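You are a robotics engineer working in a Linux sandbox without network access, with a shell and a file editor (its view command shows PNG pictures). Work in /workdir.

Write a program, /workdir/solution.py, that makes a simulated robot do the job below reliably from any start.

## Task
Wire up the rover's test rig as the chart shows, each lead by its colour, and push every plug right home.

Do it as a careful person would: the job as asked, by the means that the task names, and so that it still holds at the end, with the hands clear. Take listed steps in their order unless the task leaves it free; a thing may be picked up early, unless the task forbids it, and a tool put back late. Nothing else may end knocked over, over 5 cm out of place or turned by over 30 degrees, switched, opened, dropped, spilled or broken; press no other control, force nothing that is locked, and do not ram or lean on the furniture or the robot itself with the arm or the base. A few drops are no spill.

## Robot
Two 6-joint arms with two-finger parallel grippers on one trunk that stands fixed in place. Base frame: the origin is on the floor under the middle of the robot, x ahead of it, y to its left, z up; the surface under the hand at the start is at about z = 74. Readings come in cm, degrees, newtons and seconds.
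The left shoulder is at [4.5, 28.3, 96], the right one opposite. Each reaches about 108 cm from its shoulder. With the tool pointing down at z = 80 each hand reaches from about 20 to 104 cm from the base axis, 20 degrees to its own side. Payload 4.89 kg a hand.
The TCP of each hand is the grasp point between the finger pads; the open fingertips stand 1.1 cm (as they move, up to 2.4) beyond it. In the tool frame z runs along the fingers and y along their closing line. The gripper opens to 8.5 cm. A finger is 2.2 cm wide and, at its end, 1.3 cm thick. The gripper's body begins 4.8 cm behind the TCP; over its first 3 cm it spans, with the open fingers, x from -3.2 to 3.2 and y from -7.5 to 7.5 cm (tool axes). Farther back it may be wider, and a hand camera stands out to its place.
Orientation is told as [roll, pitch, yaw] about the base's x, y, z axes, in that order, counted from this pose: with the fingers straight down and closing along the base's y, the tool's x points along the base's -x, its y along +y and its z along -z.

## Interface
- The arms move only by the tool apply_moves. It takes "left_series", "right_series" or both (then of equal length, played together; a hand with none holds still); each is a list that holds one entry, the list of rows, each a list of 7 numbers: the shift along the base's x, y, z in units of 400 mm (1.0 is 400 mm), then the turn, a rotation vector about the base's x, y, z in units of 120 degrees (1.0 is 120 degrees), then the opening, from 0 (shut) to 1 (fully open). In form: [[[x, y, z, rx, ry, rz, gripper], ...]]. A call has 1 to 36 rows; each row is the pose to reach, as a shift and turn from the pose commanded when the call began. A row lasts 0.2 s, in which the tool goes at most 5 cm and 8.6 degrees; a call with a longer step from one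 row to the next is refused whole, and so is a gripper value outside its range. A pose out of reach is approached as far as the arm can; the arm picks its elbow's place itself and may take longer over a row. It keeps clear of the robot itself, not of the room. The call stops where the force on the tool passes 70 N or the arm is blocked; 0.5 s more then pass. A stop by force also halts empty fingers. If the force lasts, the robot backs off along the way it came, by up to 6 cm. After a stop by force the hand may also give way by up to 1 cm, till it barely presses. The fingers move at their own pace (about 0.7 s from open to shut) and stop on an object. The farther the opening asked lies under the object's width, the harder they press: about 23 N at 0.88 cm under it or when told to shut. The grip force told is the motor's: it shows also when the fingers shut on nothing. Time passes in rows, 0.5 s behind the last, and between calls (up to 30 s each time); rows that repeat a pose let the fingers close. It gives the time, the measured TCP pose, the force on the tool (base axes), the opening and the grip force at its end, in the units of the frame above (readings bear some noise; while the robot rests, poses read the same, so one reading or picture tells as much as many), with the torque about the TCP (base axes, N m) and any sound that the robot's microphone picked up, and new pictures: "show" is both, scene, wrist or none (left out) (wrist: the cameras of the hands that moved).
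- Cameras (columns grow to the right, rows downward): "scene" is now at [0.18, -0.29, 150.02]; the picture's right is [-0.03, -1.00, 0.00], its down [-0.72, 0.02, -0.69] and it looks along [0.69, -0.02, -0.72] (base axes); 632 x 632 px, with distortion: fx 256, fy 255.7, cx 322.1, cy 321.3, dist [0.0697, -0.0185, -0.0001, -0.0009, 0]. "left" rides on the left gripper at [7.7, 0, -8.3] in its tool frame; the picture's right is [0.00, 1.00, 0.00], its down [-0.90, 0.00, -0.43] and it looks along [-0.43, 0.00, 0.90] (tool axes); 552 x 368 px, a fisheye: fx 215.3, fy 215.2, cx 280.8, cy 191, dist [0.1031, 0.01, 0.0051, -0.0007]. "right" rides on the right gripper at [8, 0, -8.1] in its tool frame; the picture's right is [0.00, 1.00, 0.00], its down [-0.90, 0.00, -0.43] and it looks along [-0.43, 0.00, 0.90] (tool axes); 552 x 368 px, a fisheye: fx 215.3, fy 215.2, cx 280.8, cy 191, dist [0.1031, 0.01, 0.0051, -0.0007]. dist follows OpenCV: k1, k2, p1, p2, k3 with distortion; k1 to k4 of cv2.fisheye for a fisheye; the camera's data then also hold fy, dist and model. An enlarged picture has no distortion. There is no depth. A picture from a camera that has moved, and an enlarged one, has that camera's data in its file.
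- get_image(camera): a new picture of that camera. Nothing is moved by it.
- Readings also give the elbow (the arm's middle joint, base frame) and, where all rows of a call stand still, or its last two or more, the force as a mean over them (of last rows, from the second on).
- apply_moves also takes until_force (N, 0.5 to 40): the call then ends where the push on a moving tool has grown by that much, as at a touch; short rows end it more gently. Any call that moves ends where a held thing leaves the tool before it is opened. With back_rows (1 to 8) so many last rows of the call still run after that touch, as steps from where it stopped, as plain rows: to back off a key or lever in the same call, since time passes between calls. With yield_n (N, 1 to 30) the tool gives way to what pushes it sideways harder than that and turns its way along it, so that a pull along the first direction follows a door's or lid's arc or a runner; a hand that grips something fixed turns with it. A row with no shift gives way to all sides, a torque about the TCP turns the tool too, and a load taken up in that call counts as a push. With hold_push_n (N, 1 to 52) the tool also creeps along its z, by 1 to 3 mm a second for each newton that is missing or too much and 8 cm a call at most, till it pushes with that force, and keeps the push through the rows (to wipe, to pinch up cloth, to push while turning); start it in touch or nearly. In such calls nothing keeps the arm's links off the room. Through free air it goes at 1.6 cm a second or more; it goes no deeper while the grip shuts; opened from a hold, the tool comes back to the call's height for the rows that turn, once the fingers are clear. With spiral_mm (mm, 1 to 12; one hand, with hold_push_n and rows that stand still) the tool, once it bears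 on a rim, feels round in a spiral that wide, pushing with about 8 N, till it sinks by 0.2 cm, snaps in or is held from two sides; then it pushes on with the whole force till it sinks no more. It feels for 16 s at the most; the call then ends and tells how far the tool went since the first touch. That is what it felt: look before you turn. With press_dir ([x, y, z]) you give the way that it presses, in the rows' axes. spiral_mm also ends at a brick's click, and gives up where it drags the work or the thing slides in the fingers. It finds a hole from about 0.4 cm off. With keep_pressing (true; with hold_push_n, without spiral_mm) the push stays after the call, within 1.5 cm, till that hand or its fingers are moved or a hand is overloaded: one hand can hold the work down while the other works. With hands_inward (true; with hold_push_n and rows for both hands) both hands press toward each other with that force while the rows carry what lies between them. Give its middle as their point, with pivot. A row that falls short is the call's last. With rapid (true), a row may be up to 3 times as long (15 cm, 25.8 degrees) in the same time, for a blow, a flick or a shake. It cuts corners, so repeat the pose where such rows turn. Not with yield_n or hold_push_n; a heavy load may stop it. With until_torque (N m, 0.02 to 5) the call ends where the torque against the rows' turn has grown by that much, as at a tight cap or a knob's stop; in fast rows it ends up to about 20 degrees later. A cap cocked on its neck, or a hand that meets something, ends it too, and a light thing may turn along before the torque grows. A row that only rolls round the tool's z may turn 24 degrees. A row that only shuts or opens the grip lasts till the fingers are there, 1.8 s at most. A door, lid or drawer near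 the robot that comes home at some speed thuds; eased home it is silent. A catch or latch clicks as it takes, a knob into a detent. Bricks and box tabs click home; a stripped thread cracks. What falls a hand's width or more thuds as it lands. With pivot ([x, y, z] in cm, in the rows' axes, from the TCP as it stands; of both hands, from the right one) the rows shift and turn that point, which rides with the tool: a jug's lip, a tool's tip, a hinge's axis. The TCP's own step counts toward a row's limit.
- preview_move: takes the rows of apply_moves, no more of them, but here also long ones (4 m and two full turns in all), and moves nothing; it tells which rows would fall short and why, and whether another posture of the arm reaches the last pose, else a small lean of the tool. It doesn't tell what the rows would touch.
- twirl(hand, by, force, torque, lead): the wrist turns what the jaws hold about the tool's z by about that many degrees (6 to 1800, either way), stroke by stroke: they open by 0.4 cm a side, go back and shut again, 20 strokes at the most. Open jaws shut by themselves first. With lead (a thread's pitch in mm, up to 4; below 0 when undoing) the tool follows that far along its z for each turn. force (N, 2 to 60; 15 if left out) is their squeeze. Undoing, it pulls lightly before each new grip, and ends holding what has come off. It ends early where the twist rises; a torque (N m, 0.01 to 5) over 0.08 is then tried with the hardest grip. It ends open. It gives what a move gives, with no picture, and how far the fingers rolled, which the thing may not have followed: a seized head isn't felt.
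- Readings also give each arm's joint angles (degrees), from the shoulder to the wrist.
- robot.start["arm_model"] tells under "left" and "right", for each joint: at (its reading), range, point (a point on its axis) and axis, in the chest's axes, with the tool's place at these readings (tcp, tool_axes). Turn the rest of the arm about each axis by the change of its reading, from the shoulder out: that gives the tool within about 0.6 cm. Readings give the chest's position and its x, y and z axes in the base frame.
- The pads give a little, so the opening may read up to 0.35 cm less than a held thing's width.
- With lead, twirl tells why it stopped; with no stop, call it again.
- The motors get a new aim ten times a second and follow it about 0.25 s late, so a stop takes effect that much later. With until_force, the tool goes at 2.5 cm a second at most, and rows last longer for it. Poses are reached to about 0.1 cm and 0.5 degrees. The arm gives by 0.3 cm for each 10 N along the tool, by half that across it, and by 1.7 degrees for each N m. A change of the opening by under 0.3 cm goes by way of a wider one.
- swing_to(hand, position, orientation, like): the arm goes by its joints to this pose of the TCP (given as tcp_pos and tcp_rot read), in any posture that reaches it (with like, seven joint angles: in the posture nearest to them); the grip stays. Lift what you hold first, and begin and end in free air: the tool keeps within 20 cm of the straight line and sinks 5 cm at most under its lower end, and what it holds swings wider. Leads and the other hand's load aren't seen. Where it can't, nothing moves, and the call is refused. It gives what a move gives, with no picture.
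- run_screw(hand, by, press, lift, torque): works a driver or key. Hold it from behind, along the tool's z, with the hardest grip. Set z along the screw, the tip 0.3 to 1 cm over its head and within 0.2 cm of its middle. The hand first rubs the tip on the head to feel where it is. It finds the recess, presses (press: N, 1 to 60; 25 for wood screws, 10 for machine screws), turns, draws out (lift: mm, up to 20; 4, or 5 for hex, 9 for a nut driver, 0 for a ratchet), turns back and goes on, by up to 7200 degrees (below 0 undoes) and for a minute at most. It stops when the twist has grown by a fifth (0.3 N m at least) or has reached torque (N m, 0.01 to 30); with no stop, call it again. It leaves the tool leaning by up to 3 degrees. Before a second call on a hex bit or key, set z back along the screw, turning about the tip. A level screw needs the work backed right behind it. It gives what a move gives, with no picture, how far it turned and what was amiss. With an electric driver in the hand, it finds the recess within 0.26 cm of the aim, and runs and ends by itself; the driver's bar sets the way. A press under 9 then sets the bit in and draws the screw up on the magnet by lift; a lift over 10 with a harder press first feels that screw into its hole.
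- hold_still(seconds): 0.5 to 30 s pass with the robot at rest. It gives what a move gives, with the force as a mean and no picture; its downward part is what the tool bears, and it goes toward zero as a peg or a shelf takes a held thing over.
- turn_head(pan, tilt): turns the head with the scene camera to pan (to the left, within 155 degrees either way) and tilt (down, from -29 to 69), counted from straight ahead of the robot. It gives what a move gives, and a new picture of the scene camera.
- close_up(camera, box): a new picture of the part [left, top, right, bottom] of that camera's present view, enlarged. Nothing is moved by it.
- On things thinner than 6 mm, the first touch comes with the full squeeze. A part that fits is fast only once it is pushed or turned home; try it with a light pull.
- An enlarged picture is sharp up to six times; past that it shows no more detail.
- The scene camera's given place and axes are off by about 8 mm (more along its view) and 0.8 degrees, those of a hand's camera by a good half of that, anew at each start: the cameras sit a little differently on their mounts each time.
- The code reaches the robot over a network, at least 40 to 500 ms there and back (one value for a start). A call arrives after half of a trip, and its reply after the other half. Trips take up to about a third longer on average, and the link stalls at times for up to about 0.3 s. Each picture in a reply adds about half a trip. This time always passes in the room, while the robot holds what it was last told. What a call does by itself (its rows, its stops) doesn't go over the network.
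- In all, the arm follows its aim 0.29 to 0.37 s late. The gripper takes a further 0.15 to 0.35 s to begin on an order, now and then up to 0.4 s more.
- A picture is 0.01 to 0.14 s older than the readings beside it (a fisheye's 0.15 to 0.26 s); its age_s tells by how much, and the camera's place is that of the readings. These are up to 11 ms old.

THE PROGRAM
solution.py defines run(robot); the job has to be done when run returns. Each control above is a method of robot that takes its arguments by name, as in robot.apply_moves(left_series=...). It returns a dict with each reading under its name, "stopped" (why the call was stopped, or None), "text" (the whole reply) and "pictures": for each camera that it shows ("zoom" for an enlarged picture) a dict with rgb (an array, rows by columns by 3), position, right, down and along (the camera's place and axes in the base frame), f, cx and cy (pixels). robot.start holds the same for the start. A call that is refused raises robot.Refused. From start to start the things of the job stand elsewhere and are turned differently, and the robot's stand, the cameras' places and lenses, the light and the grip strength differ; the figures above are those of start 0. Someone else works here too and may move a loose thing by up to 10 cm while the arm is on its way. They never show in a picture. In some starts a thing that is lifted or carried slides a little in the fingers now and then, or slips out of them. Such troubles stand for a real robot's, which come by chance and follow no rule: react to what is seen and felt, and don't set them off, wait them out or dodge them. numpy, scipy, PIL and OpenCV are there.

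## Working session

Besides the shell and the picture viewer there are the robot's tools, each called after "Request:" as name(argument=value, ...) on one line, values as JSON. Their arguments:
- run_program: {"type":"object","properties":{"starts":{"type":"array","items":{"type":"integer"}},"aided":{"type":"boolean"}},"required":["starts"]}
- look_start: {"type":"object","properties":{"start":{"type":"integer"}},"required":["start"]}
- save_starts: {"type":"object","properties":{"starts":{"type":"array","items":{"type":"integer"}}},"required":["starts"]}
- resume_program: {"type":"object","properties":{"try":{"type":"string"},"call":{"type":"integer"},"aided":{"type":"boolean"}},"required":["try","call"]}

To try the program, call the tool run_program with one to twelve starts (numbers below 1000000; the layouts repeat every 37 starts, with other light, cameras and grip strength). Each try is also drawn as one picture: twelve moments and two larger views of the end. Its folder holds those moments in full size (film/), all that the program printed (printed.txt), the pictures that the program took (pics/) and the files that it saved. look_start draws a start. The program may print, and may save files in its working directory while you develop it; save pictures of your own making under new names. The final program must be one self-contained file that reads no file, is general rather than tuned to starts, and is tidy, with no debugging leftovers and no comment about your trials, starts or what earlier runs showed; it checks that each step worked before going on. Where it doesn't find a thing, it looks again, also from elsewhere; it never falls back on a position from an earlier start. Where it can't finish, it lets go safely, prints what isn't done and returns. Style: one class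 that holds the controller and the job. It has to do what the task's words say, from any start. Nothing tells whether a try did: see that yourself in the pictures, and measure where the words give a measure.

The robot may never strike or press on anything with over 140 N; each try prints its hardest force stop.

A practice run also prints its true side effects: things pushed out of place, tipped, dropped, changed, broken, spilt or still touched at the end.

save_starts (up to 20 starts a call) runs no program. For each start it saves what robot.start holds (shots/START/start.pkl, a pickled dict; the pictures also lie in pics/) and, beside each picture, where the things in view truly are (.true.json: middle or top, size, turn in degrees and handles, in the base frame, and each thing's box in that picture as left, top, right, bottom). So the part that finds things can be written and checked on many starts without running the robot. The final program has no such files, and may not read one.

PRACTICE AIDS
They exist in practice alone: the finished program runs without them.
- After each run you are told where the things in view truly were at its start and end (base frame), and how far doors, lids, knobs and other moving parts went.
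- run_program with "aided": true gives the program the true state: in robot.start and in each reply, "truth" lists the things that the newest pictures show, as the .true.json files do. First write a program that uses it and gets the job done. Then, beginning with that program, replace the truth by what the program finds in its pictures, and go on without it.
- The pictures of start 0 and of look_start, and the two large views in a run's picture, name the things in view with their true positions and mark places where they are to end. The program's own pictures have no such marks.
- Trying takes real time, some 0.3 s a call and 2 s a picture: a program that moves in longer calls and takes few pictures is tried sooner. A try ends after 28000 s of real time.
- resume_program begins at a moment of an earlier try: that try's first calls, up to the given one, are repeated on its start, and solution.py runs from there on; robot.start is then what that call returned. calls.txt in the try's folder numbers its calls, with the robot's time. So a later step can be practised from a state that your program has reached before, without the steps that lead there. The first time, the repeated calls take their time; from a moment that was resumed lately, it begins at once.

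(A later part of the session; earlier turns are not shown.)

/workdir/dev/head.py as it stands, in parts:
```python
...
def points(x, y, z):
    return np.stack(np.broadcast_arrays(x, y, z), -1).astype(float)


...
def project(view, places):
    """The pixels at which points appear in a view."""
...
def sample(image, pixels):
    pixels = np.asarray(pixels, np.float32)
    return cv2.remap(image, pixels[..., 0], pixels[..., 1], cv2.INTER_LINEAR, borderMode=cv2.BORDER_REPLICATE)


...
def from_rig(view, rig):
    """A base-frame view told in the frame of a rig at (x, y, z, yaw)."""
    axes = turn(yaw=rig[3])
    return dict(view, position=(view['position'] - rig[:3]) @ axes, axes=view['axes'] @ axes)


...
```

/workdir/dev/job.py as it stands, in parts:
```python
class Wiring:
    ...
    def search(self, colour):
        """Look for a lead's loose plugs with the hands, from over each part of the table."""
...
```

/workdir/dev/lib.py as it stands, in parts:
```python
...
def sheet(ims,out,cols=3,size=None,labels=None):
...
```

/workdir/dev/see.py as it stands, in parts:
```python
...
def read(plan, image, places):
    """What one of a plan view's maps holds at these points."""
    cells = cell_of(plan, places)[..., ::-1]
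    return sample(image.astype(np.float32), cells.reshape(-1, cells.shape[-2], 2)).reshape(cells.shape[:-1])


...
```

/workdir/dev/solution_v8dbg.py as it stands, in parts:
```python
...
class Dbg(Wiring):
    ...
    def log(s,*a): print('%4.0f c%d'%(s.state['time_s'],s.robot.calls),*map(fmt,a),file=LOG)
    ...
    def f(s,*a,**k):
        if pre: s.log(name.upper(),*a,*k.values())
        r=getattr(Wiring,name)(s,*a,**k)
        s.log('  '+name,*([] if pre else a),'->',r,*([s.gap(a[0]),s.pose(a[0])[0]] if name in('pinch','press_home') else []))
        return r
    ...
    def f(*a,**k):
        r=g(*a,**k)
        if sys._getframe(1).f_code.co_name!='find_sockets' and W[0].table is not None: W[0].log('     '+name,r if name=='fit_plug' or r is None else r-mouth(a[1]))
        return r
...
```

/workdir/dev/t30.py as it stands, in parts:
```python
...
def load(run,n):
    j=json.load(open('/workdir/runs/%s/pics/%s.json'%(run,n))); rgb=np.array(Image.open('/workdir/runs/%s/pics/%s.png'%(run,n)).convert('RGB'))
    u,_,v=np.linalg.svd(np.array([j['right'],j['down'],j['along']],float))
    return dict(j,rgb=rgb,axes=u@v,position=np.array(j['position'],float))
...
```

```bash
cd /workdir/dev; cat t30.py | head -30; cat lib.py | head -60; cat > story2.py <<'EOF'
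exec(open('/workdir/dev/tl.py').read())
import glob,json
from PIL import Image
def loadpic(f):
    j=json.load(open(f)); j['rgb']=np.array(Image.open(f[:-5]+'.png').convert('RGB'))
    u,_,v=np.linalg.svd(np.array([j['right'],j['down'],j['along']],float)); j['axes']=u@v; j['position']=np.array(j['position'],float)
    return j
def ortho(v,low=(-27,-38),high=(4,30),cell=.14,z=.65):
    g=points(np.arange(low[0],high[0],cell)[:,None],np.arange(low[1],high[1],cell),z)
    return np.clip(sample(v['rgb'],project(v,g))[::-1,::-1]*1.4,0,255).astype(np.uint8)
if __name__=='__main__':
    run=sys.argv[1]; rig=np.array([float(sys.argv[2]),float(sys.argv[3]),74,0])
    F=[f for f in sorted(glob.glob('/workdir/runs/%s/pics/*_zoom.json'%run)) if json.load(open(f))['position'][2]>140]
    print([f.split('/')[-1][:3] for f in F])
    F=eval('F[%s]'%sys.argv[4]) if len(sys.argv)>4 else F
    sheet([ortho(from_rig(loadpic(f),rig)) for f in F],'/workdir/dev/o.png',cols=4,labels=[f.split('/')[-1][:3] for f in F])
EOF
python3 story2.py 031_start31 89.5 1.5 1:25
```

```text
exec(open('/workdir/dev/tl.py').read())
import json
from PIL import Image
def load(run,n):
    j=json.load(open('/workdir/runs/%s/pics/%s.json'%(run,n))); rgb=np.array(Image.open('/workdir/runs/%s/pics/%s.png'%(run,n)).convert('RGB'))
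    u,_,v=np.linalg.svd(np.array([j['right'],j['down'],j['along']],float))
    return dict(j,rgb=rgb,axes=u@v,position=np.array(j['position'],float))
if __name__=='__main__':
    rig=np.array([79.5,1.5,74,0]); ims=[]
    for n in ('008','022','025','028','031','036'):
        v=from_rig(load('023_start113',n+'_zoom'),rig); im=v['rgb'].copy()
        f=find_sockets(v,3.2,.25); f1=find_sockets(v,1.2,.25)
        for s in SOCKETS:
            q=project(v,mouth(s)); cv2.circle(im,tuple(np.int32(np.clip(q,-999,999))),3,(255,0,255),-1)
        for s,q in f.items(): cv2.circle(im,tuple(np.int32(q)),6,(0,255,0),1)
        print(n,list(f),list(f1)); ims.append(im)
    sheet(ims,'o.png',cols=3)
import numpy as np, cv2, json
def load(path):
    p=json.load(open(path+'.json'))
    for k in ('position','right','down','along','dist'):
        if k in p: p[k]=np.array(p[k],float)
    p['rgb']=cv2.imread(path+'.png')[...,::-1].copy()
    return p
def Rc(p):
    R=np.array([p['right'],p['down'],p['along']]); U,_,V=np.linalg.svd(R); return U@V
def rays(p,uv):
    uv=np.atleast_2d(np.array(uv,float))
    K=np.array([[p['f'],0,p['cx']],[0,p.get('fy',p['f']),p['cy']],[0,0,1]])
    if p.get('model')=='fisheye': n=cv2.fisheye.undistortPoints(uv[None],K,p['dist'])[0]
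    elif 'dist' in p: n=cv2.undistortPoints(uv[None],K,p['dist'])[:,0]
    else: n=(uv-[p['cx'],p['cy']])/p['f']
    d=np.c_[n,np.ones(len(n))]@Rc(p); return d/np.linalg.norm(d,axis=1)[:,None]
def onplane(p,uv,val,ax=2):
    d=rays(p,uv); t=(val-p['position'][ax])/d[:,ax]; return p['position']+d*t[:,None]
def proj(p,X):
    X=np.atleast_2d(X); c=(X-p['position'])@Rc(p).T
    x,y=c[:,0]/c[:,2],c[:,1]/c[:,2]
    if p.get('model')=='fisheye':
        r=np.hypot(c[:,0],c[:,1])+1e-12; th=np.arctan2(r,c[:,2]); k=p['dist']
        td=th*(1+k[0]*th**2+k[1]*th**4+k[2]*th**6+k[3]*th**8); x,y=c[:,0]/r*td,c[:,1]/r*td
    elif 'dist' in p:
        k=p['dist']; r2=x*x+y*y; s=1+k[0]*r2+k[1]*r2**2+k[4]*r2**3
        x,y=x*s+2*k[2]*x*y+k[3]*(r2+2*x*x), y*s+k[2]*(r2+2*y*y)+2*k[3]*x*y
    return np.c_[x*p['f']+p['cx'],y*p.get('fy',p['f'])+p['cy']]
import pickle
def pk(path): return pickle.load(open(path,'rb'))
def sheet(ims,out,cols=3,size=None,labels=None):
    T=[]
    for i,im in enumerate(ims):
        im=np.ascontiguousarray(im)
        if im.ndim==2: im=np.dstack([im]*3)
        if size: im=cv2.resize(im,size,interpolation=cv2.INTER_AREA)
        else: im=im.copy()
        cv2.putText(im,str(labels[i] if labels else i),(5,18),0,.55,(255,255,0),2)
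        T.append(im)
    H=max(t.shape[0] for t in T); W=max(t.shape[1] for t in T)
    T=[cv2.copyMakeBorder(t,0,H-t.shape[0],0,W-t.shape[1],0) for t in T]
    while len(T)%cols: T.append(np.zeros_like(T[0]))
    cv2.imwrite(out,np.vstack([np.hstack(T[i:i+cols]) for i in range(0,len(T),cols)])[...,::-1])
import glob,os
def lv(f):
    d=pk(f); d['rgb']=cv2.imdecode(d['rgb'],1); return d
def files(run,pat): return sorted(glob.glob(f'/workdir/runs/{run}*/*{pat}*.pkl'))
['040', '041', '063', '084', '113', '146', '174', '193', '213', '235', '252', '284', '319', '354', '388', '415', '441', '468', '601']
```

View /workdir/dev/o.png

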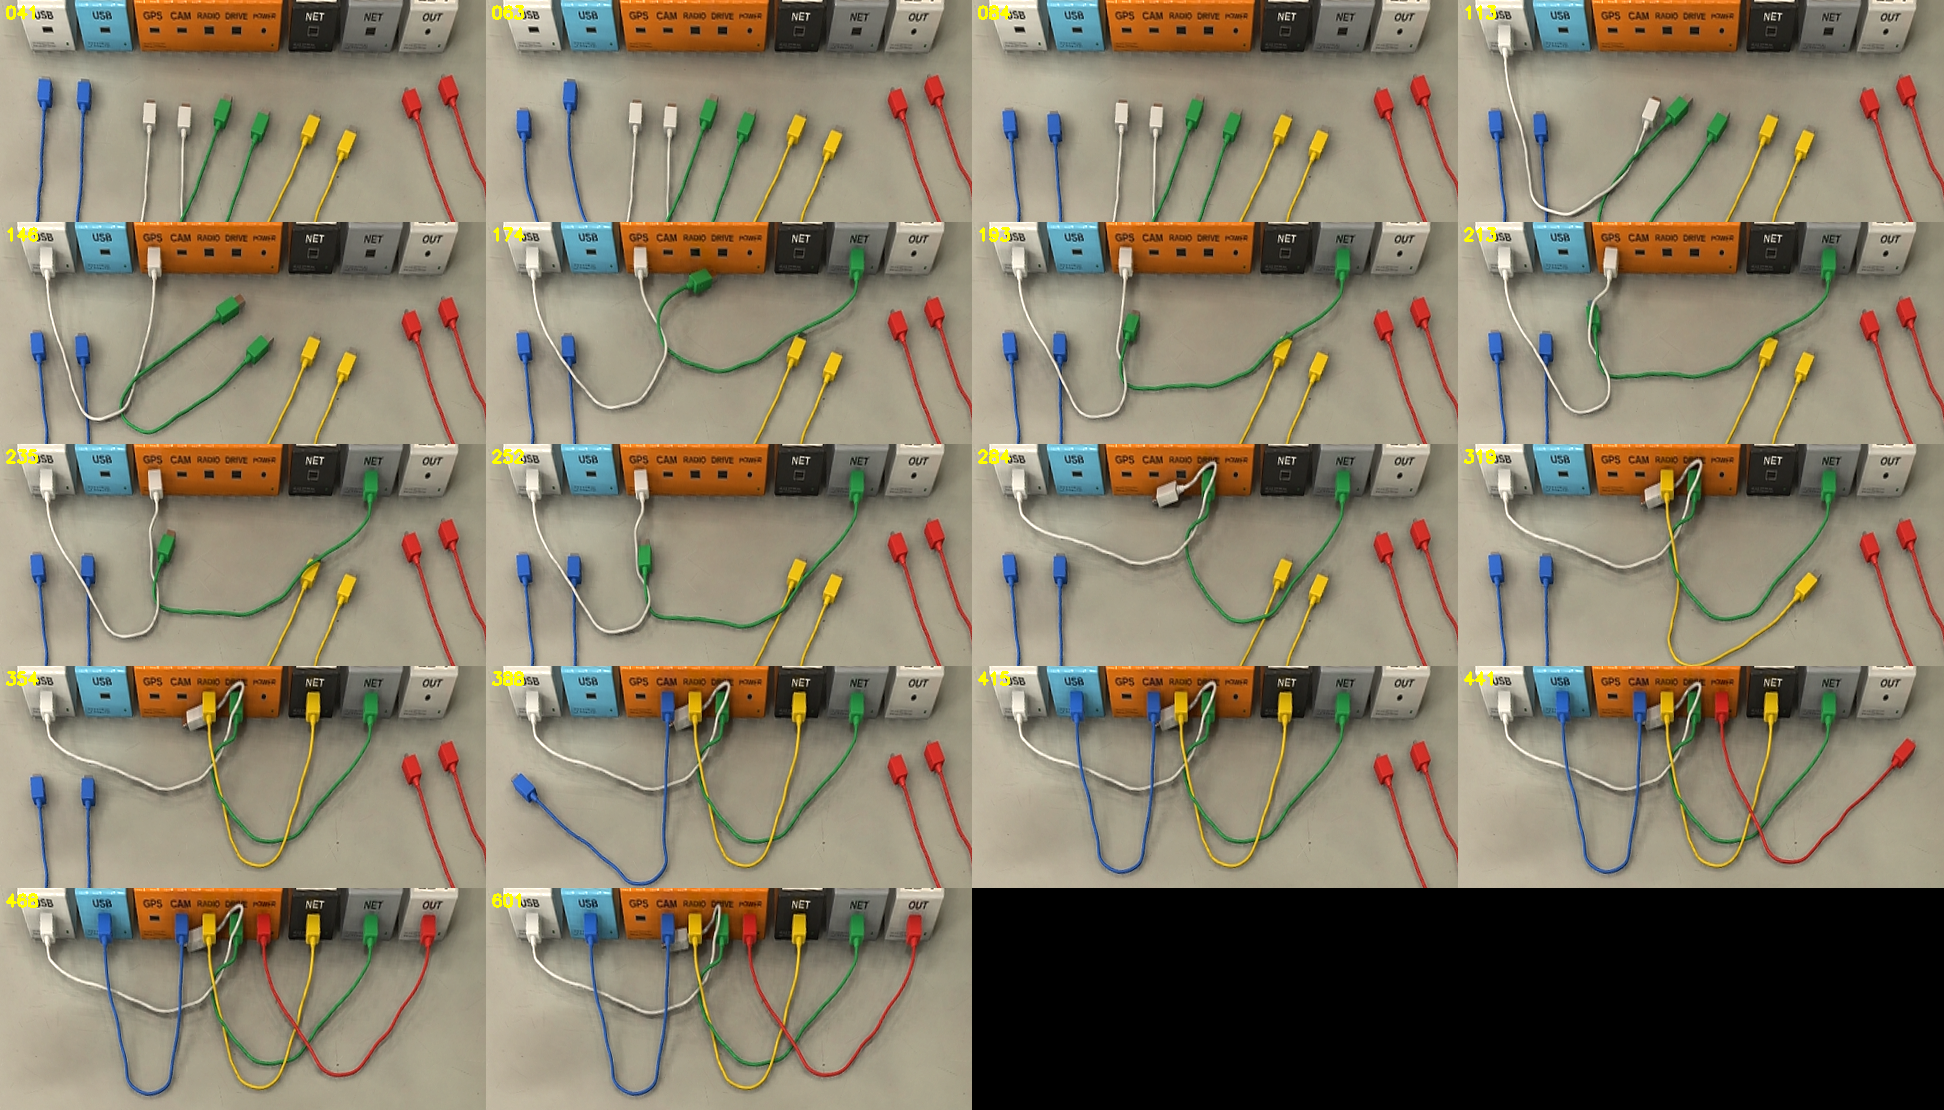

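```bash
cd /workdir/dev; cat > hs.py <<'EOF'
import sys,glob,json,cv2,numpy as np
from lib import sheet
run,a,b=sys.argv[1],int(sys.argv[2]),int(sys.argv[3])
F=[f for f in sorted(glob.glob('/workdir/runs/%s/pics/*_zoom.png'%run)) if a<=int(f.split('/')[-1].split('_')[0])<=b]
ims=[np.clip(cv2.imread(f)[...,::-1]*1.35,0,255).astype(np.uint8) for f in F]
ims=[cv2.resize(i,None,fx=min(480/i.shape[1],380/i.shape[0]),fy=min(480/i.shape[1],380/i.shape[0]),interpolation=cv2.INTER_AREA) for i in ims]
sheet(ims,'o.png',cols=4,labels=[f.split('/')[-1][:3] for f in F])
EOF
python3 hs.py 031_start31 174 290
```

```text
(no output)
```

View /workdir/dev/o.png

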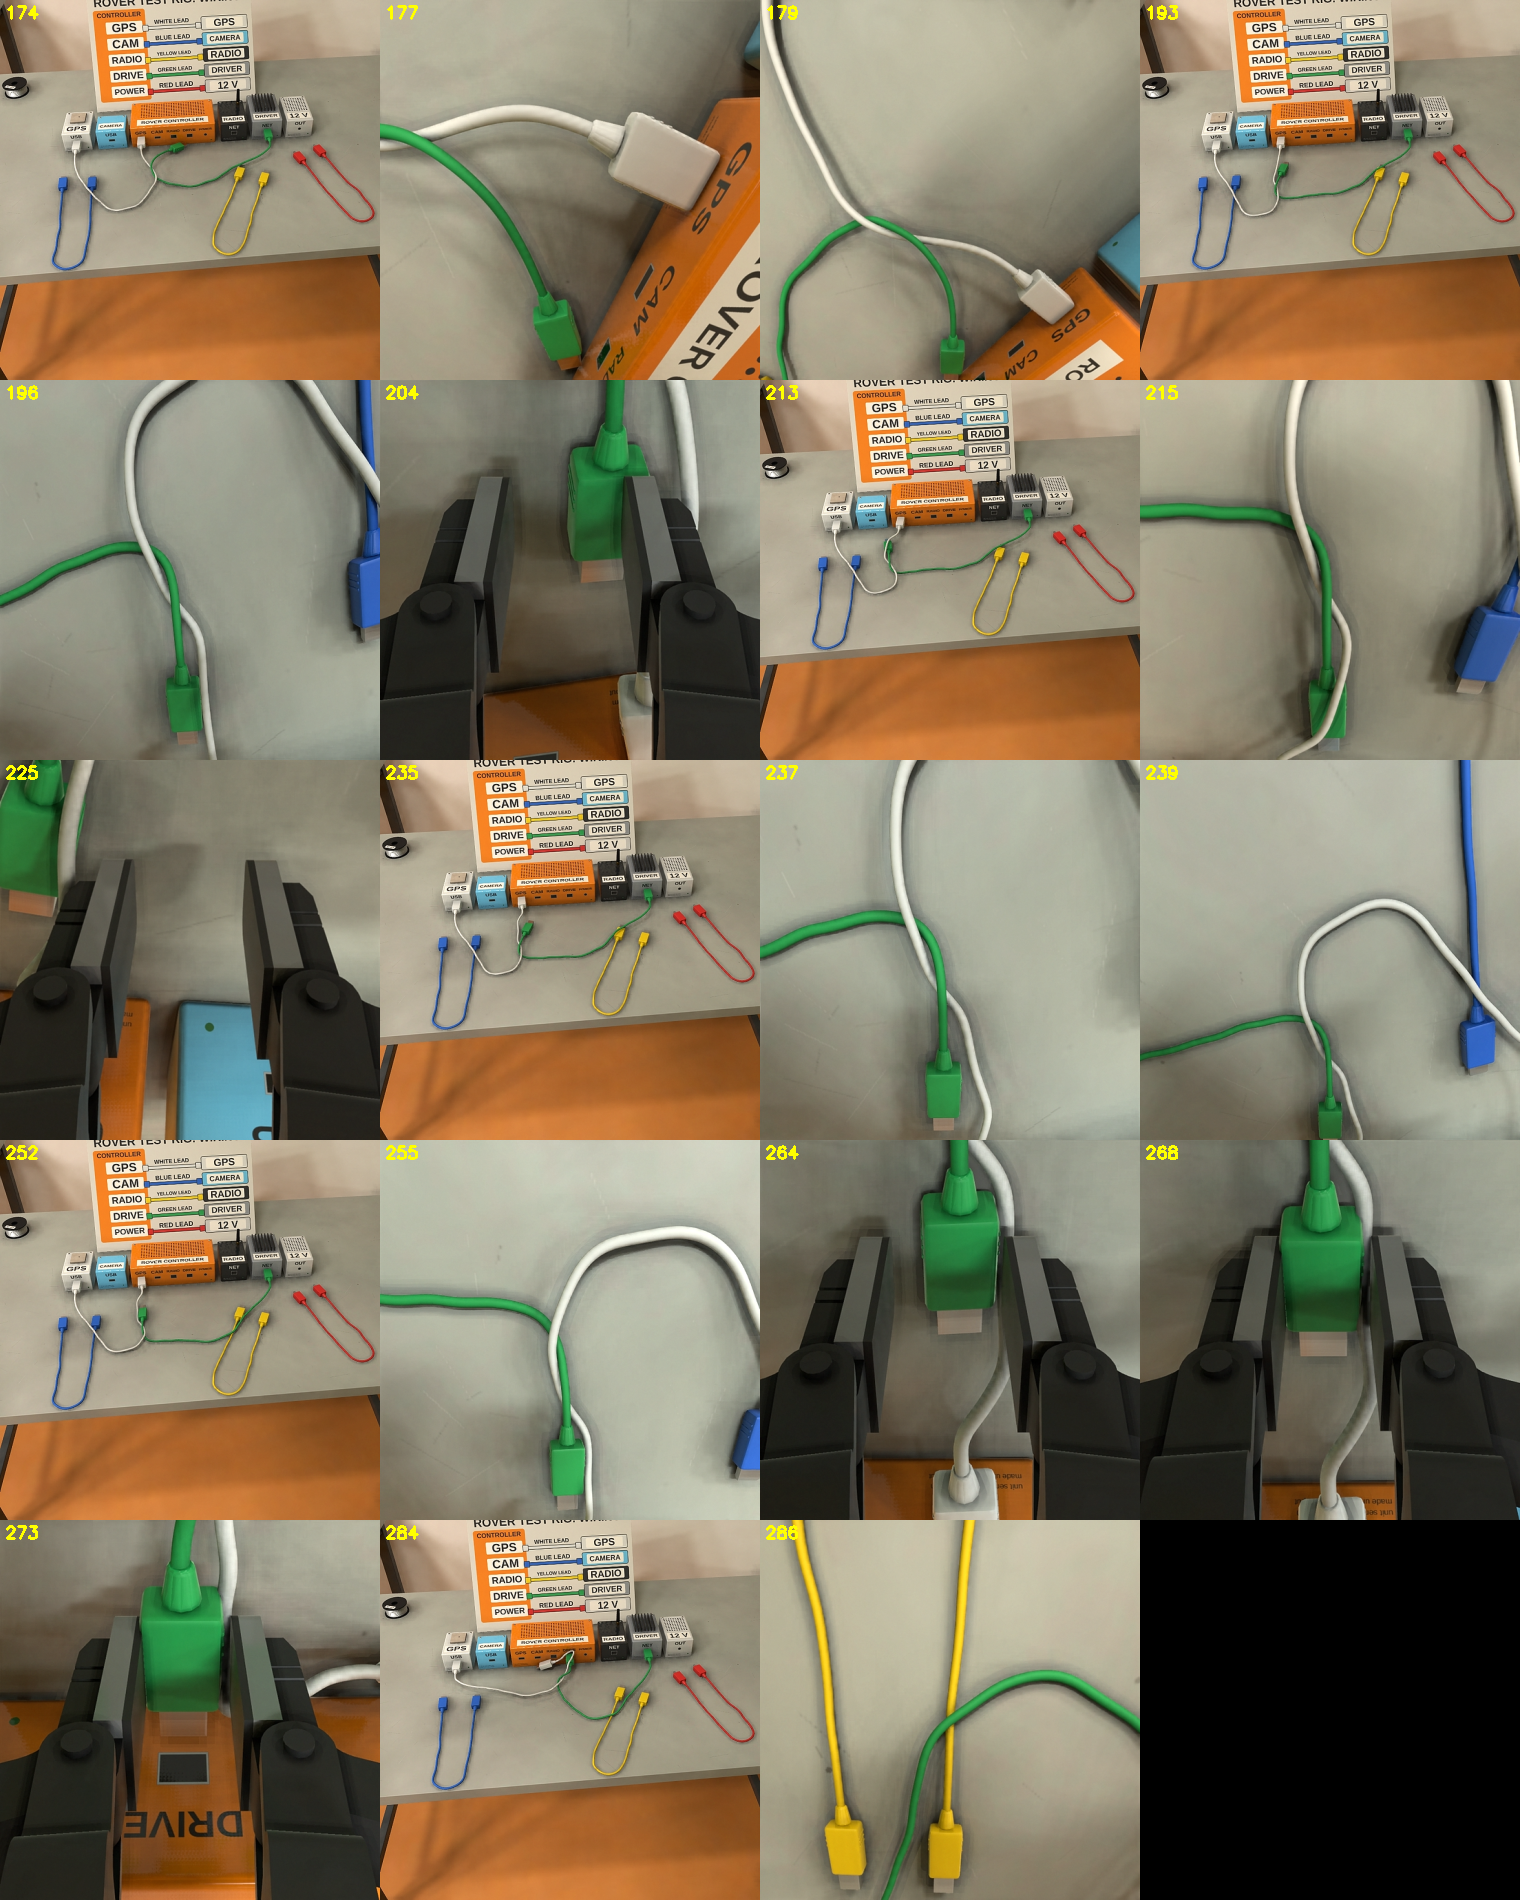

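```bash
cd /workdir/dev; cat dbg.py; sed -n 1,60p ../runs/029_start230/log.txt | cut -c1-220
```

```text
import pickle, sys, traceback
np.set_printoptions(precision=2,suppress=True,linewidth=250)
LOG=open('log.txt','w',buffering=1)
def fmt(a):
    if isinstance(a,dict):
        if 'tint' in a or 'rgb' in a: return '<pic>'
        if 'yaw' in a: return '%s%s y%.0f s%.2f'%(a['colour'][0],a['place'][:2],a['yaw'],a.get('score',9))
        if 'fit' in a: return 'fit%.2f %s'%(a['fit'],a['change'])
        return '{'+' '.join('%s:%s'%(k,fmt(v)) for k,v in a.items())+'}'
    if isinstance(a,(tuple,list)): return '('+' '.join(map(fmt,a))+')'
    if isinstance(a,np.ndarray) and a.size>12: return '<arr>'
    if isinstance(a,np.ndarray) and a.shape==(3,3): return 'R%s'%Rotation.from_matrix(a if a[2,2]>0 else a@DOWNWARD).as_euler('xyz',degrees=True).round(1)
    if isinstance(a,float): return '%.2f'%a
    return str(a)
class Spy:
    def __init__(s,robot,w): s.r=robot; s.w=w; s.start=robot.start; s.Refused=robot.Refused; s.calls=0
    def __getattr__(s,name):
        def call(**k):
            r=getattr(s.r,name)(**k); s.calls+=1
            if r.get('truth'): s.w.tr=r['truth']
            heard=[l for l in r['text'].split('\n') if l.startswith('heard')]
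            if name=='apply_moves':
                h='left' if 'left_series' in k else 'right'; s.w.state.update(r)
                opts={a:b for a,b in k.items() if 'series' not in a and a!='press_dir'}
                if r['stopped'] or heard or 'spiral_mm' in k or k.get('until_force',0)>9:
                    s.w.log('     mv',h[0],opts,s.w.pose(h),'F',s.w.force(h),'gap',s.w.gap(h),str(r['stopped'])[:110],*heard)
            return r
        return call
class Dbg(Wiring):
    n=0; tr=None; nf=[]
    def __init__(s,robot): Wiring.__init__(s,Spy(robot,s))
    def log(s,*a): print('%4.0f c%d'%(s.state['time_s'],s.robot.calls),*map(fmt,a),file=LOG)
    def true_plugs(s):
        out=[]
        for t in s.tr or []:
            if t['name'].endswith(' plug'):
                c=t['name'].split()[0]; y=t.get('yaw',0)+90
                out.append(dict(colour=c,yaw=y-s.rig[3],score=t.get('tilt',0),place=s.in_rig(np.array(t['centre'])+turn(yaw=y)[:,0]*(0.5-TIP[c]/2))))
        return out
    def near(s,c,p):
        T=[t for t in s.true_plugs() if t['colour']==c]
        if not T: return ''
        t=min(T,key=lambda t:np.linalg.norm(t['place']-p))
        return 'err%s tyaw%.0f tilt%.0f'%(p-t['place'],t['yaw'],t['score'])
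    def look(s,camera,places):
        v=Wiring.look(s,camera,places); s.n+=1
        f=sys._getframe(1); tag=f.f_code.co_name
        if tag in('look_at_grip','overlook'): tag=f.f_back.f_code.co_name
        d=dict(v,camera=camera,plugs=s.true_plugs(),tcp={h:s.pose(h) for h in SIDE},seated=set(s.seated),rig=s.rig,grey=dict(s.grey),rgb=cv2.imencode('.png',v['rgb'])[1])
        pickle.dump(d,open('%03d_%s.pkl'%(s.n,tag),'wb')); s.log('   pic',s.n,tag)
        return v
    def close_up(s,camera,places):
        v=Wiring.close_up(s,camera,places)
        if CALIB:
            s.n+=1; pickle.dump(dict(v,camera=camera,rig=s.rig.copy(),mount=dict(s.mount),rgb=cv2.imencode('.png',v['rgb'])[1]),open('%03d_sight.pkl'%s.n,'wb'))
        return v
    def wire(s):
        if not CALIB: Wiring.wire(s)
    def sight(s,camera,*a):
        r=Wiring.sight(s,camera,*a)
        if camera=='scene' or not r or CALIB: s.log('sight',camera,r,len(s.sightings[-1][2]) if r else 0,s.rig,s.mount)
        return r
    def survey(s):
        Wiring.survey(s); L=[s.plugs[k] for k in s.loose()]
        e=[min([np.linalg.norm((t['place']-p['place'])[:2]) for t in s.true_plugs() if t['colour']==p['colour']],default=-1) for p in L]
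        s.log('survey',len(s.seated),L,np.array(e).round(1))
    def fetch(s,k):
        s.log('PLAN',(k,),s.plugs[k],{'risk':float(s.risk_to_partner(k)),'room':float(s.best_grip(k)[2])})
        if THROW and PARTNER[k] in s.seated and k not in s.thrown and len(s.thrown)<1 and len(s.seated)>=2*(int(s.robot.start['right_tcp_pos'][0]*100)%5):
            s.thrown+=(k,); hand,lean=s.choose_hand((s.plugs[k]['place'],facing(s.plugs[k]['yaw'])))
            if s.grasp(hand,lean,k):
                y=SOCKETS[PARTNER[k]]+6*np.sign(SOCKETS[k]-SOCKETS[PARTNER[k]])
                s.travel(hand,points(-41,y,8),tool_axes(95*np.sign(SOCKETS[k]-SOCKETS[PARTNER[k]]),0),height=8,step=.5,until_force=5); s.let_go(hand,6)
            s.log('THROWN'); return False
        r=Wiring.fetch(s,k); s.log('  fetch ->',r); s.nf=s.nf+([] if r else [k]); return r
    def harm(s,a,b): return Wiring.harm(s,b,a) if STRESS else Wiring.harm(s,a,b)
    def push_again(s,k,anew):
        s.log('PUSH_AGAIN',k,anew); Wiring.push_again(s,k,anew or (RESEAT and k not in s.done)); s.done=s.done+(k,); s.log('  push_again ->',k in s.seated)
    done=(); thrown=()
    def way_along(s,k):
        r=Wiring.way_along(s,k); p=s.plugs[k]
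        if sys._getframe(1).f_code.co_name=='grasp': s.log('   way along',None if r is None else float((r-p['place'])@turn(yaw=p['yaw'])[:,0]))
        return r
    def endangered(s,k): return None if STRESS else Wiring.endangered(s,k)
    def hover(s,hand,lean,socket):
        r=Wiring.hover(s,hand,lean,socket); p=s.plugs[socket]
        if r[1]: s.log('  hover',hand,lean,p,s.near(p['colour'],p['place']),{c:l for c,l in cables_at(r[0],p).items() if l.max()>.1},'hem'*bool(s.hemmed_in(socket)),'grip',(s.best_grip(socket)[0]-p['place'])@turn(yaw=p['yaw']),float(s.best_grip(socket)[1]),float(s.best_grip(socket)[2]))
        else: s.log('  hover lost')
        return r
    def refit(s,hand,colour,held,view):
        r=Wiring.refit(s,hand,colour,held,view); p,A=s.pose(hand)
        s.log('  refit',r,s.near(colour,p+A@r[0]) if r else '')
        return r
def _wrap(name,pre):
    def f(s,*a,**k):
        if pre: s.log(name.upper(),*a,*k.values())
        r=getattr(Wiring,name)(s,*a,**k)
        s.log('  '+name,*([] if pre else a),'->',r,*([s.gap(a[0]),s.pose(a[0])[0]] if name in('pinch','press_home') else []))
        return r
    setattr(Dbg,name,f)
for n in ('tow','brush','lay_down','topple','search','inspect','draw_back','unplug','pull','reel_in','plough'): _wrap(n,1)
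for n in ('pinch','free_spot','press_home'): _wrap(n,0)
def _wrapf(name):
    g=globals()[name]
    def f(*a,**k):
        r=g(*a,**k)
        if sys._getframe(1).f_code.co_name!='find_sockets' and W[0].table is not None: W[0].log('     '+name,r if name=='fit_plug' or r is None else r-mouth(a[1]))
        return r
    globals()[name]=f
W=[None]
_wrapf('fit_plug'); _wrapf('find_socket')
_way=way_in
def way_in(*a): r=_way(*a); W[0].log('   way',r); return r
_sp=spot_rig
def spot_rig(v): r=_sp(v); W[0].log('spot',r); return r
STRESS=False
CALIB = False
RESEAT=False
THROW=False
MIX=False
def run(robot):
    global STRESS,THROW
    if MIX: STRESS=int(robot.start['left_tcp_pos'][0]*100)%2==0; THROW=not STRESS
    if any(t['name']=='blue plug' and abs(t['centre'][0]-65.7)+abs(t['centre'][1]-15)<.3 for t in robot.start.get('truth') or []): THROW=STRESS=False
    print('stress',STRESS,'throw',THROW)
    W[0]=w=Dbg(robot)
    try: w.do_job()
    except Exception: w.log(traceback.format_exc()); print(traceback.format_exc()[-600:]); return
    w.look('scene',points([0,0,-26,-26],[34,-42,34,-42],0))
    w.log('END',w.failures,[(t['colour'][0],t['place'],round(t['yaw']),t['score']) for t in w.true_plugs()])
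    print('t=%.0f'%w.state['time_s'],w.nf)
  54 c30 sight scene True 10 [79.43 11.5  73.93 -0.04] {left:[-0.24 -0.16 -0.94  0.5  -0.1   0.17] right:[-0.13  0.28  0.17  0.37  0.17 -0.16] scene:[-0.13  0.32 -0.55  0.35  0.17 -0.81]}
  54 c31    pic 1 survey
  54 c31 survey 0 (w[-6.25 10.75] y-12 s0.83 w[-7.38  5.25] y-12 s0.80 b[-5.62 20.62] y-18 s0.84 b[-7.5  15.38] y-18 s0.84 y[ -4.88 -12.5 ] y-24 s0.81 y[ -7.5 -17.5] y-24 s0.79 g[-7.25 -1.12] y-12 s0.78 g[-8.75 -6.5 ] y-
  54 c31 PLAN (DRIVER unit) g[-8.75 -6.5 ] y-12 s0.78 {risk:0.00 room:1.77}
  66 c33    pic 2 hover
  66 c33      fit_plug fit0.57 [ 0.01  0.01  0.   -0.   -0.    0.63]
  66 c33   hover right 0 g[-8.78 -6.6 ] y-14 s0.90 err[-0.01 -0.02 -0.02] tyaw-14 tilt90 {yellow:[0.   0.21]}  grip [-0.12 -0.    0.  ] -14.37 1.90
  78 c39   pinch right [-8.9  -6.57  0.65] R[  0.    0.  -14.4] 0.14 -> True 1.78 [-8.89 -6.58  2.65]
  78 c40    pic 3 grasp
  78 c40      fit_plug fit0.85 [ 0.1   0.03 -0.   -0.   -0.    0.  ]
  78 c40      fit_plug fit0.86 [-0.01  0.01  0.16  0.    3.14 -0.  ]
  78 c40   refit ([-0.2   0.03  2.  ] R[0. 0. 0.]) err[ 0.09 -0.03 -0.02] tyaw-14 tilt90
  93 c46    pic 4 insert
  93 c46      fit_plug fit0.80 [-0.04 -0.01 -0.   -0.    0.    0.  ]
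  93 c46      fit_plug fit0.81 [-0.01 -0.01 -0.06 -0.   -0.27  0.  ]
  93 c46   refit ([-0.16  0.02  2.  ] R[ 0.  0. -0.]) err[ 0.02  0.04 -0.02] tyaw0 tilt92
  93 c46      find_socket [0.   0.01 0.03]
 103 c51      mv r {until_force:16} ([ -1.57 -22.49   4.8 ] R[ 0.1  0.8 -0.4]) F [-9.    0.49  0.2 ] gap 1.78 None heard: snap
 105 c52      mv r {until_force:11.00} ([ -1.52 -22.5    4.81] R[ 0.1  1.  -0.2]) F [-0.2 -0.2 -1.3] gap 1.78 stopped in row 5 (right hand): the force on the tool changed by as much as was asked; the commanded pose now l
 105 c52   press_home right -> True 1.78 [ -1.52 -22.5    4.81]
 113 c54   fetch -> True
 116 c56    pic 5 survey
 116 c56 survey 1 (w[-6.25 10.75] y-12 s0.83 w[-7.38  5.25] y-12 s0.80 b[-5.62 20.62] y-18 s0.84 b[-7.38 15.38] y-18 s0.85 y[ -2.62 -13.38] y-21 s0.77 y[ -2.62 -19.12] y-12 s0.79 g[-7.5  -1.38] y21 s0.79 r[ -8.25 -28.  ]
 116 c56 PLAN (DRIVE) g[-7.5  -1.38] y21 s0.79 {risk:0.00 room:2.13}
 121 c58    pic 6 hover
 121 c58      fit_plug fit0.69 [ 0.02  0.01  0.   -0.   -0.    0.03]
 121 c58   hover left 0 g[-7.64 -1.46] y21 s0.91 err[ 0.03  0.   -0.02] tyaw21 tilt90 {}  grip [-0.12  0.    0.  ] 21.03 2.19
 132 c64   pinch left [-7.76 -1.5   0.65] R[ 0.  0. 21.] 0.14 -> True 1.77 [-7.86 -1.3   2.53]
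 132 c65    pic 7 grasp
 132 c65      fit_plug fit0.83 [ 0.01  0.01  0.    0.    0.   -0.  ]
 132 c65      fit_plug fit0.85 [-0.02  0.01  0.06  0.    1.97  0.  ]
 132 c65   refit ([-0.15  0.01  1.88] R[0. 0. 0.]) err[ 0.05  0.03 -0.12] tyaw21 tilt90
 142 c70    pic 8 insert
 142 c70      fit_plug fit0.78 [ 0.02  0.01 -0.   -0.    0.   -0.  ]
 142 c70      fit_plug fit0.85 [ 0.08  0.   -0.08  0.    2.36  0.  ]
 142 c70   refit ([-0.17  0.02  1.88] R[ 0.  0. -0.]) err[ 0.06 -0.01 -0.09] tyaw0 tilt90
 142 c70      find_socket [ 0.   -0.01  0.02]
 150 c74      mv l {until_force:16} ([-1.51 -3.85  4.71] R[0.2 0.5 0.1]) F [-10.4    1.19   4.  ] gap 1.77 None heard: snap
 152 c75      mv l {until_force:9.60} ([-1.51 -3.85  4.71] R[0.3 0.4 0.1]) F [-1.5 -0.8 -0.6] gap 1.77 stopped in row 4 (left hand): the force on the tool changed by as much as was asked; the commanded pose now li
 152 c75   press_home left -> True 1.77 [-1.51 -3.85  4.71]
 160 c77   fetch -> True
 163 c79    pic 9 survey
 163 c79 survey 2 (w[-6.25 10.75] y-12 s0.82 w[-7.38  5.25] y-12 s0.81 b[-5.62 20.62] y-18 s0.85 b[-7.5  15.38] y-18 s0.85 y[ -1.5  -16.38] y-51 s0.65 y[ -2.88 -19.25] y-9 s0.78 r[ -8.12 -28.  ] y-15 s0.82 r[ -9.88 -33.3
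 163 c79 DRAW_BACK CAMERA unit
 168 c81    pic 10 hover
 168 c81      fit_plug fit0.71 [ 0.04 -0.04 -0.    0.   -0.   -1.08]
 168 c81   hover left 0 b[-5.76 20.59] y-19 s0.92 err[ 0.04  0.02 -0.02] tyaw-19 tilt90 {}  grip [-0.12 -0.    0.  ] -19.08 1.97
 168 c81 TOW left 0 CAMERA unit
 170 c83    pic 11 tow
 184 c88      mv l {until_force:4} ([-9.55 21.98  2.49] R[  0.1   0.1 -19.2]) F [ 0.6 -0.3 -0.1] gap 1.06 stopped in row 7 (left hand): the force on the tool changed by as much as was asked; the commanded pose now li
 185 c89   pinch left [-9.54 21.9   0.5 ] R[  0.    0.  -19.1] 0.06 -> True 0.27 [-9.56 21.98  2.49]
 185 c89 PULL left CAMERA unit -19.08 6.04
 190 c90   pull -> None
 201 c93   tow -> None
 201 c93   draw_back -> None
 203 c95    pic 12 survey
 203 c95 survey 2 (w[-6.25 10.75] y-12 s0.82 w[-7.38  5.25] y-12 s0.82 b[-10.88  22.5 ] y-6 s0.83 b[-7.62 15.5 ] y-9 s0.83 y[ -1.5  -16.38] y-51 s0.65 y[ -2.88 -19.25] y-9 s0.78 r[ -8.12 -28.  ] y-15 s0.82 r[ -9.88 -33.3
 203 c95 PLAN (GPS unit) w[-6.25 10.75] y-12 s0.82 {risk:0.04 room:0.88}
 207 c97    pic 13 hover
 207 c97      fit_plug fit0.87 [ 0.01 -0.04  0.   -0.    0.    0.43]
```

```bash
cd /workdir/runs; python3 - <<'EOF'
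import glob,re,collections
C=collections.Counter(); odd=[]
for f in sorted(glob.glob('0[12]*/log.txt')):
    if int(f[:3])<18: continue
    L=open(f).read().split('\n')
    for i,l in enumerate(L):
        m=re.search(r'pinch .* (0\.14|0\.48) -> True (\d\.\d\d)',l)
        if m:
            g=float(m.group(2)); C[round(g//0.02*0.02,2)]+=1
            if 1.84<g<2.3: odd.append((f[:14],l[:10],m.group(1),g,[x[10:40] for x in L[i:i+40] if 'fetch ->' in x][:1]))
print(sorted(C.items()))
for o in odd: print(o)
C=collections.Counter()
for f in sorted(glob.glob('0[12]*/log.txt')):
    if int(f[:3])<18: continue
    for l in open(f):
        m=re.search(r'press_home .* -> True (\d\.\d\d)',l)
        if m: C[round(float(m.group(1))//0.02*0.02,2)]+=1
print(sorted(C.items()))
EOF
```

```text
[(0.0, 4), (0.3, 1), (1.24, 1), (1.26, 1), (1.28, 3), (1.3, 8), (1.32, 5), (1.34, 1), (1.74, 11), (1.76, 158), (1.78, 248), (1.8, 595), (1.82, 187), (1.84, 20), (1.86, 7), (1.9, 5), (1.94, 5), (2.14, 2), (2.18, 1), (2.38, 1)]
('018_start41/lo', ' 960 c451 ', '0.48', 1.95, ['  fetch -> True'])
('020_start41/lo', ' 462 c224 ', '0.48', 1.85, ['  fetch -> True'])
('021_start85/lo', ' 392 c196 ', '0.48', 1.85, ['  fetch -> True'])
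('023_start115/l', ' 511 c227 ', '0.14', 1.86, ['  fetch -> False'])
('023_start119/l', '1796 c807 ', '0.48', 1.86, ['  fetch -> True'])
('023_start119/l', '2226 c1006', '0.48', 2.15, ['   fetch -> False'])
('023_start128/l', ' 330 c160 ', '0.48', 2.19, ['  fetch -> False'])
('024_start113/l', ' 658 c302 ', '0.14', 1.85, ['  fetch -> True'])
('024_start117/l', ' 524 c248 ', '0.14', 1.85, ['  fetch -> False'])
('024_start123/l', ' 380 c149 ', '0.48', 1.88, ['  fetch -> True'])
('024_start123/l', '1336 c554 ', '0.48', 1.95, [])
('024_start123/l', '1542 c645 ', '0.48', 1.92, [])
('024_start123/l', '1749 c734 ', '0.48', 1.87, [])
('024_start123/l', '2184 c927 ', '0.48', 1.87, [])
('024_start123/l', '2410 c1029', '0.48', 1.91, [])
('024_start123/l', '2609 c1113', '0.48', 1.88, [])
('024_start123/l', '2815 c1201', '0.48', 1.95, [])
('024_start123/l', '3031 c1298', '0.48', 1.91, [])
('024_start123/l', '3258 c1398', '0.48', 1.92, [])
('024_start87/lo', '1046 c420 ', '0.48', 1.96, ['  fetch -> False'])
('024_start87/lo', '1125 c459 ', '0.14', 1.92, ['  fetch -> False'])
('025_start121/l', '1183 c505 ', '0.14', 1.86, ['  fetch -> False'])
('025_start121/l', '1398 c593 ', '0.14', 2.15, ['  fetch -> False'])
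('025_start123/l', ' 349 c133 ', '0.48', 1.85, ['  fetch -> True'])
('025_start123/l', '1312 c532 ', '0.48', 1.96, ['  fetch -> False'])
('025_start125/l', ' 398 c176 ', '0.48', 1.85, ['  fetch -> False'])
('027_start91/lo', ' 340 c153 ', '0.48', 1.85, ['  fetch -> True'])
('028_start91/lo', ' 318 c142 ', '0.48', 1.85, ['  fetch -> True'])
[(1.74, 8), (1.76, 152), (1.78, 241), (1.8, 576), (1.82, 180), (1.84, 7), (1.86, 1), (1.88, 1)]
```

```bash
cd /workdir/dev; cat > first.py <<'EOF'
exec(open('/workdir/dev/story2.py').read().split("if __name__")[0])
import re
runs=sorted(glob.glob('/workdir/runs/031_*'))
ims=[];lab=[]
for r in runs:
    F=[f for f in sorted(glob.glob(r+'/pics/*_zoom.json')) if json.load(open(f))['position'][2]>140]
    v=loadpic(F[1]); im=np.clip(v['rgb']*1.3,0,255).astype(np.uint8); h=im.shape[0]
    ims.append(im[:int(h*.76)]); lab.append(r[-2:])
sheet(ims,'o.png',cols=3,labels=lab)
EOF
python3 first.py
```

```text
(no output)
```

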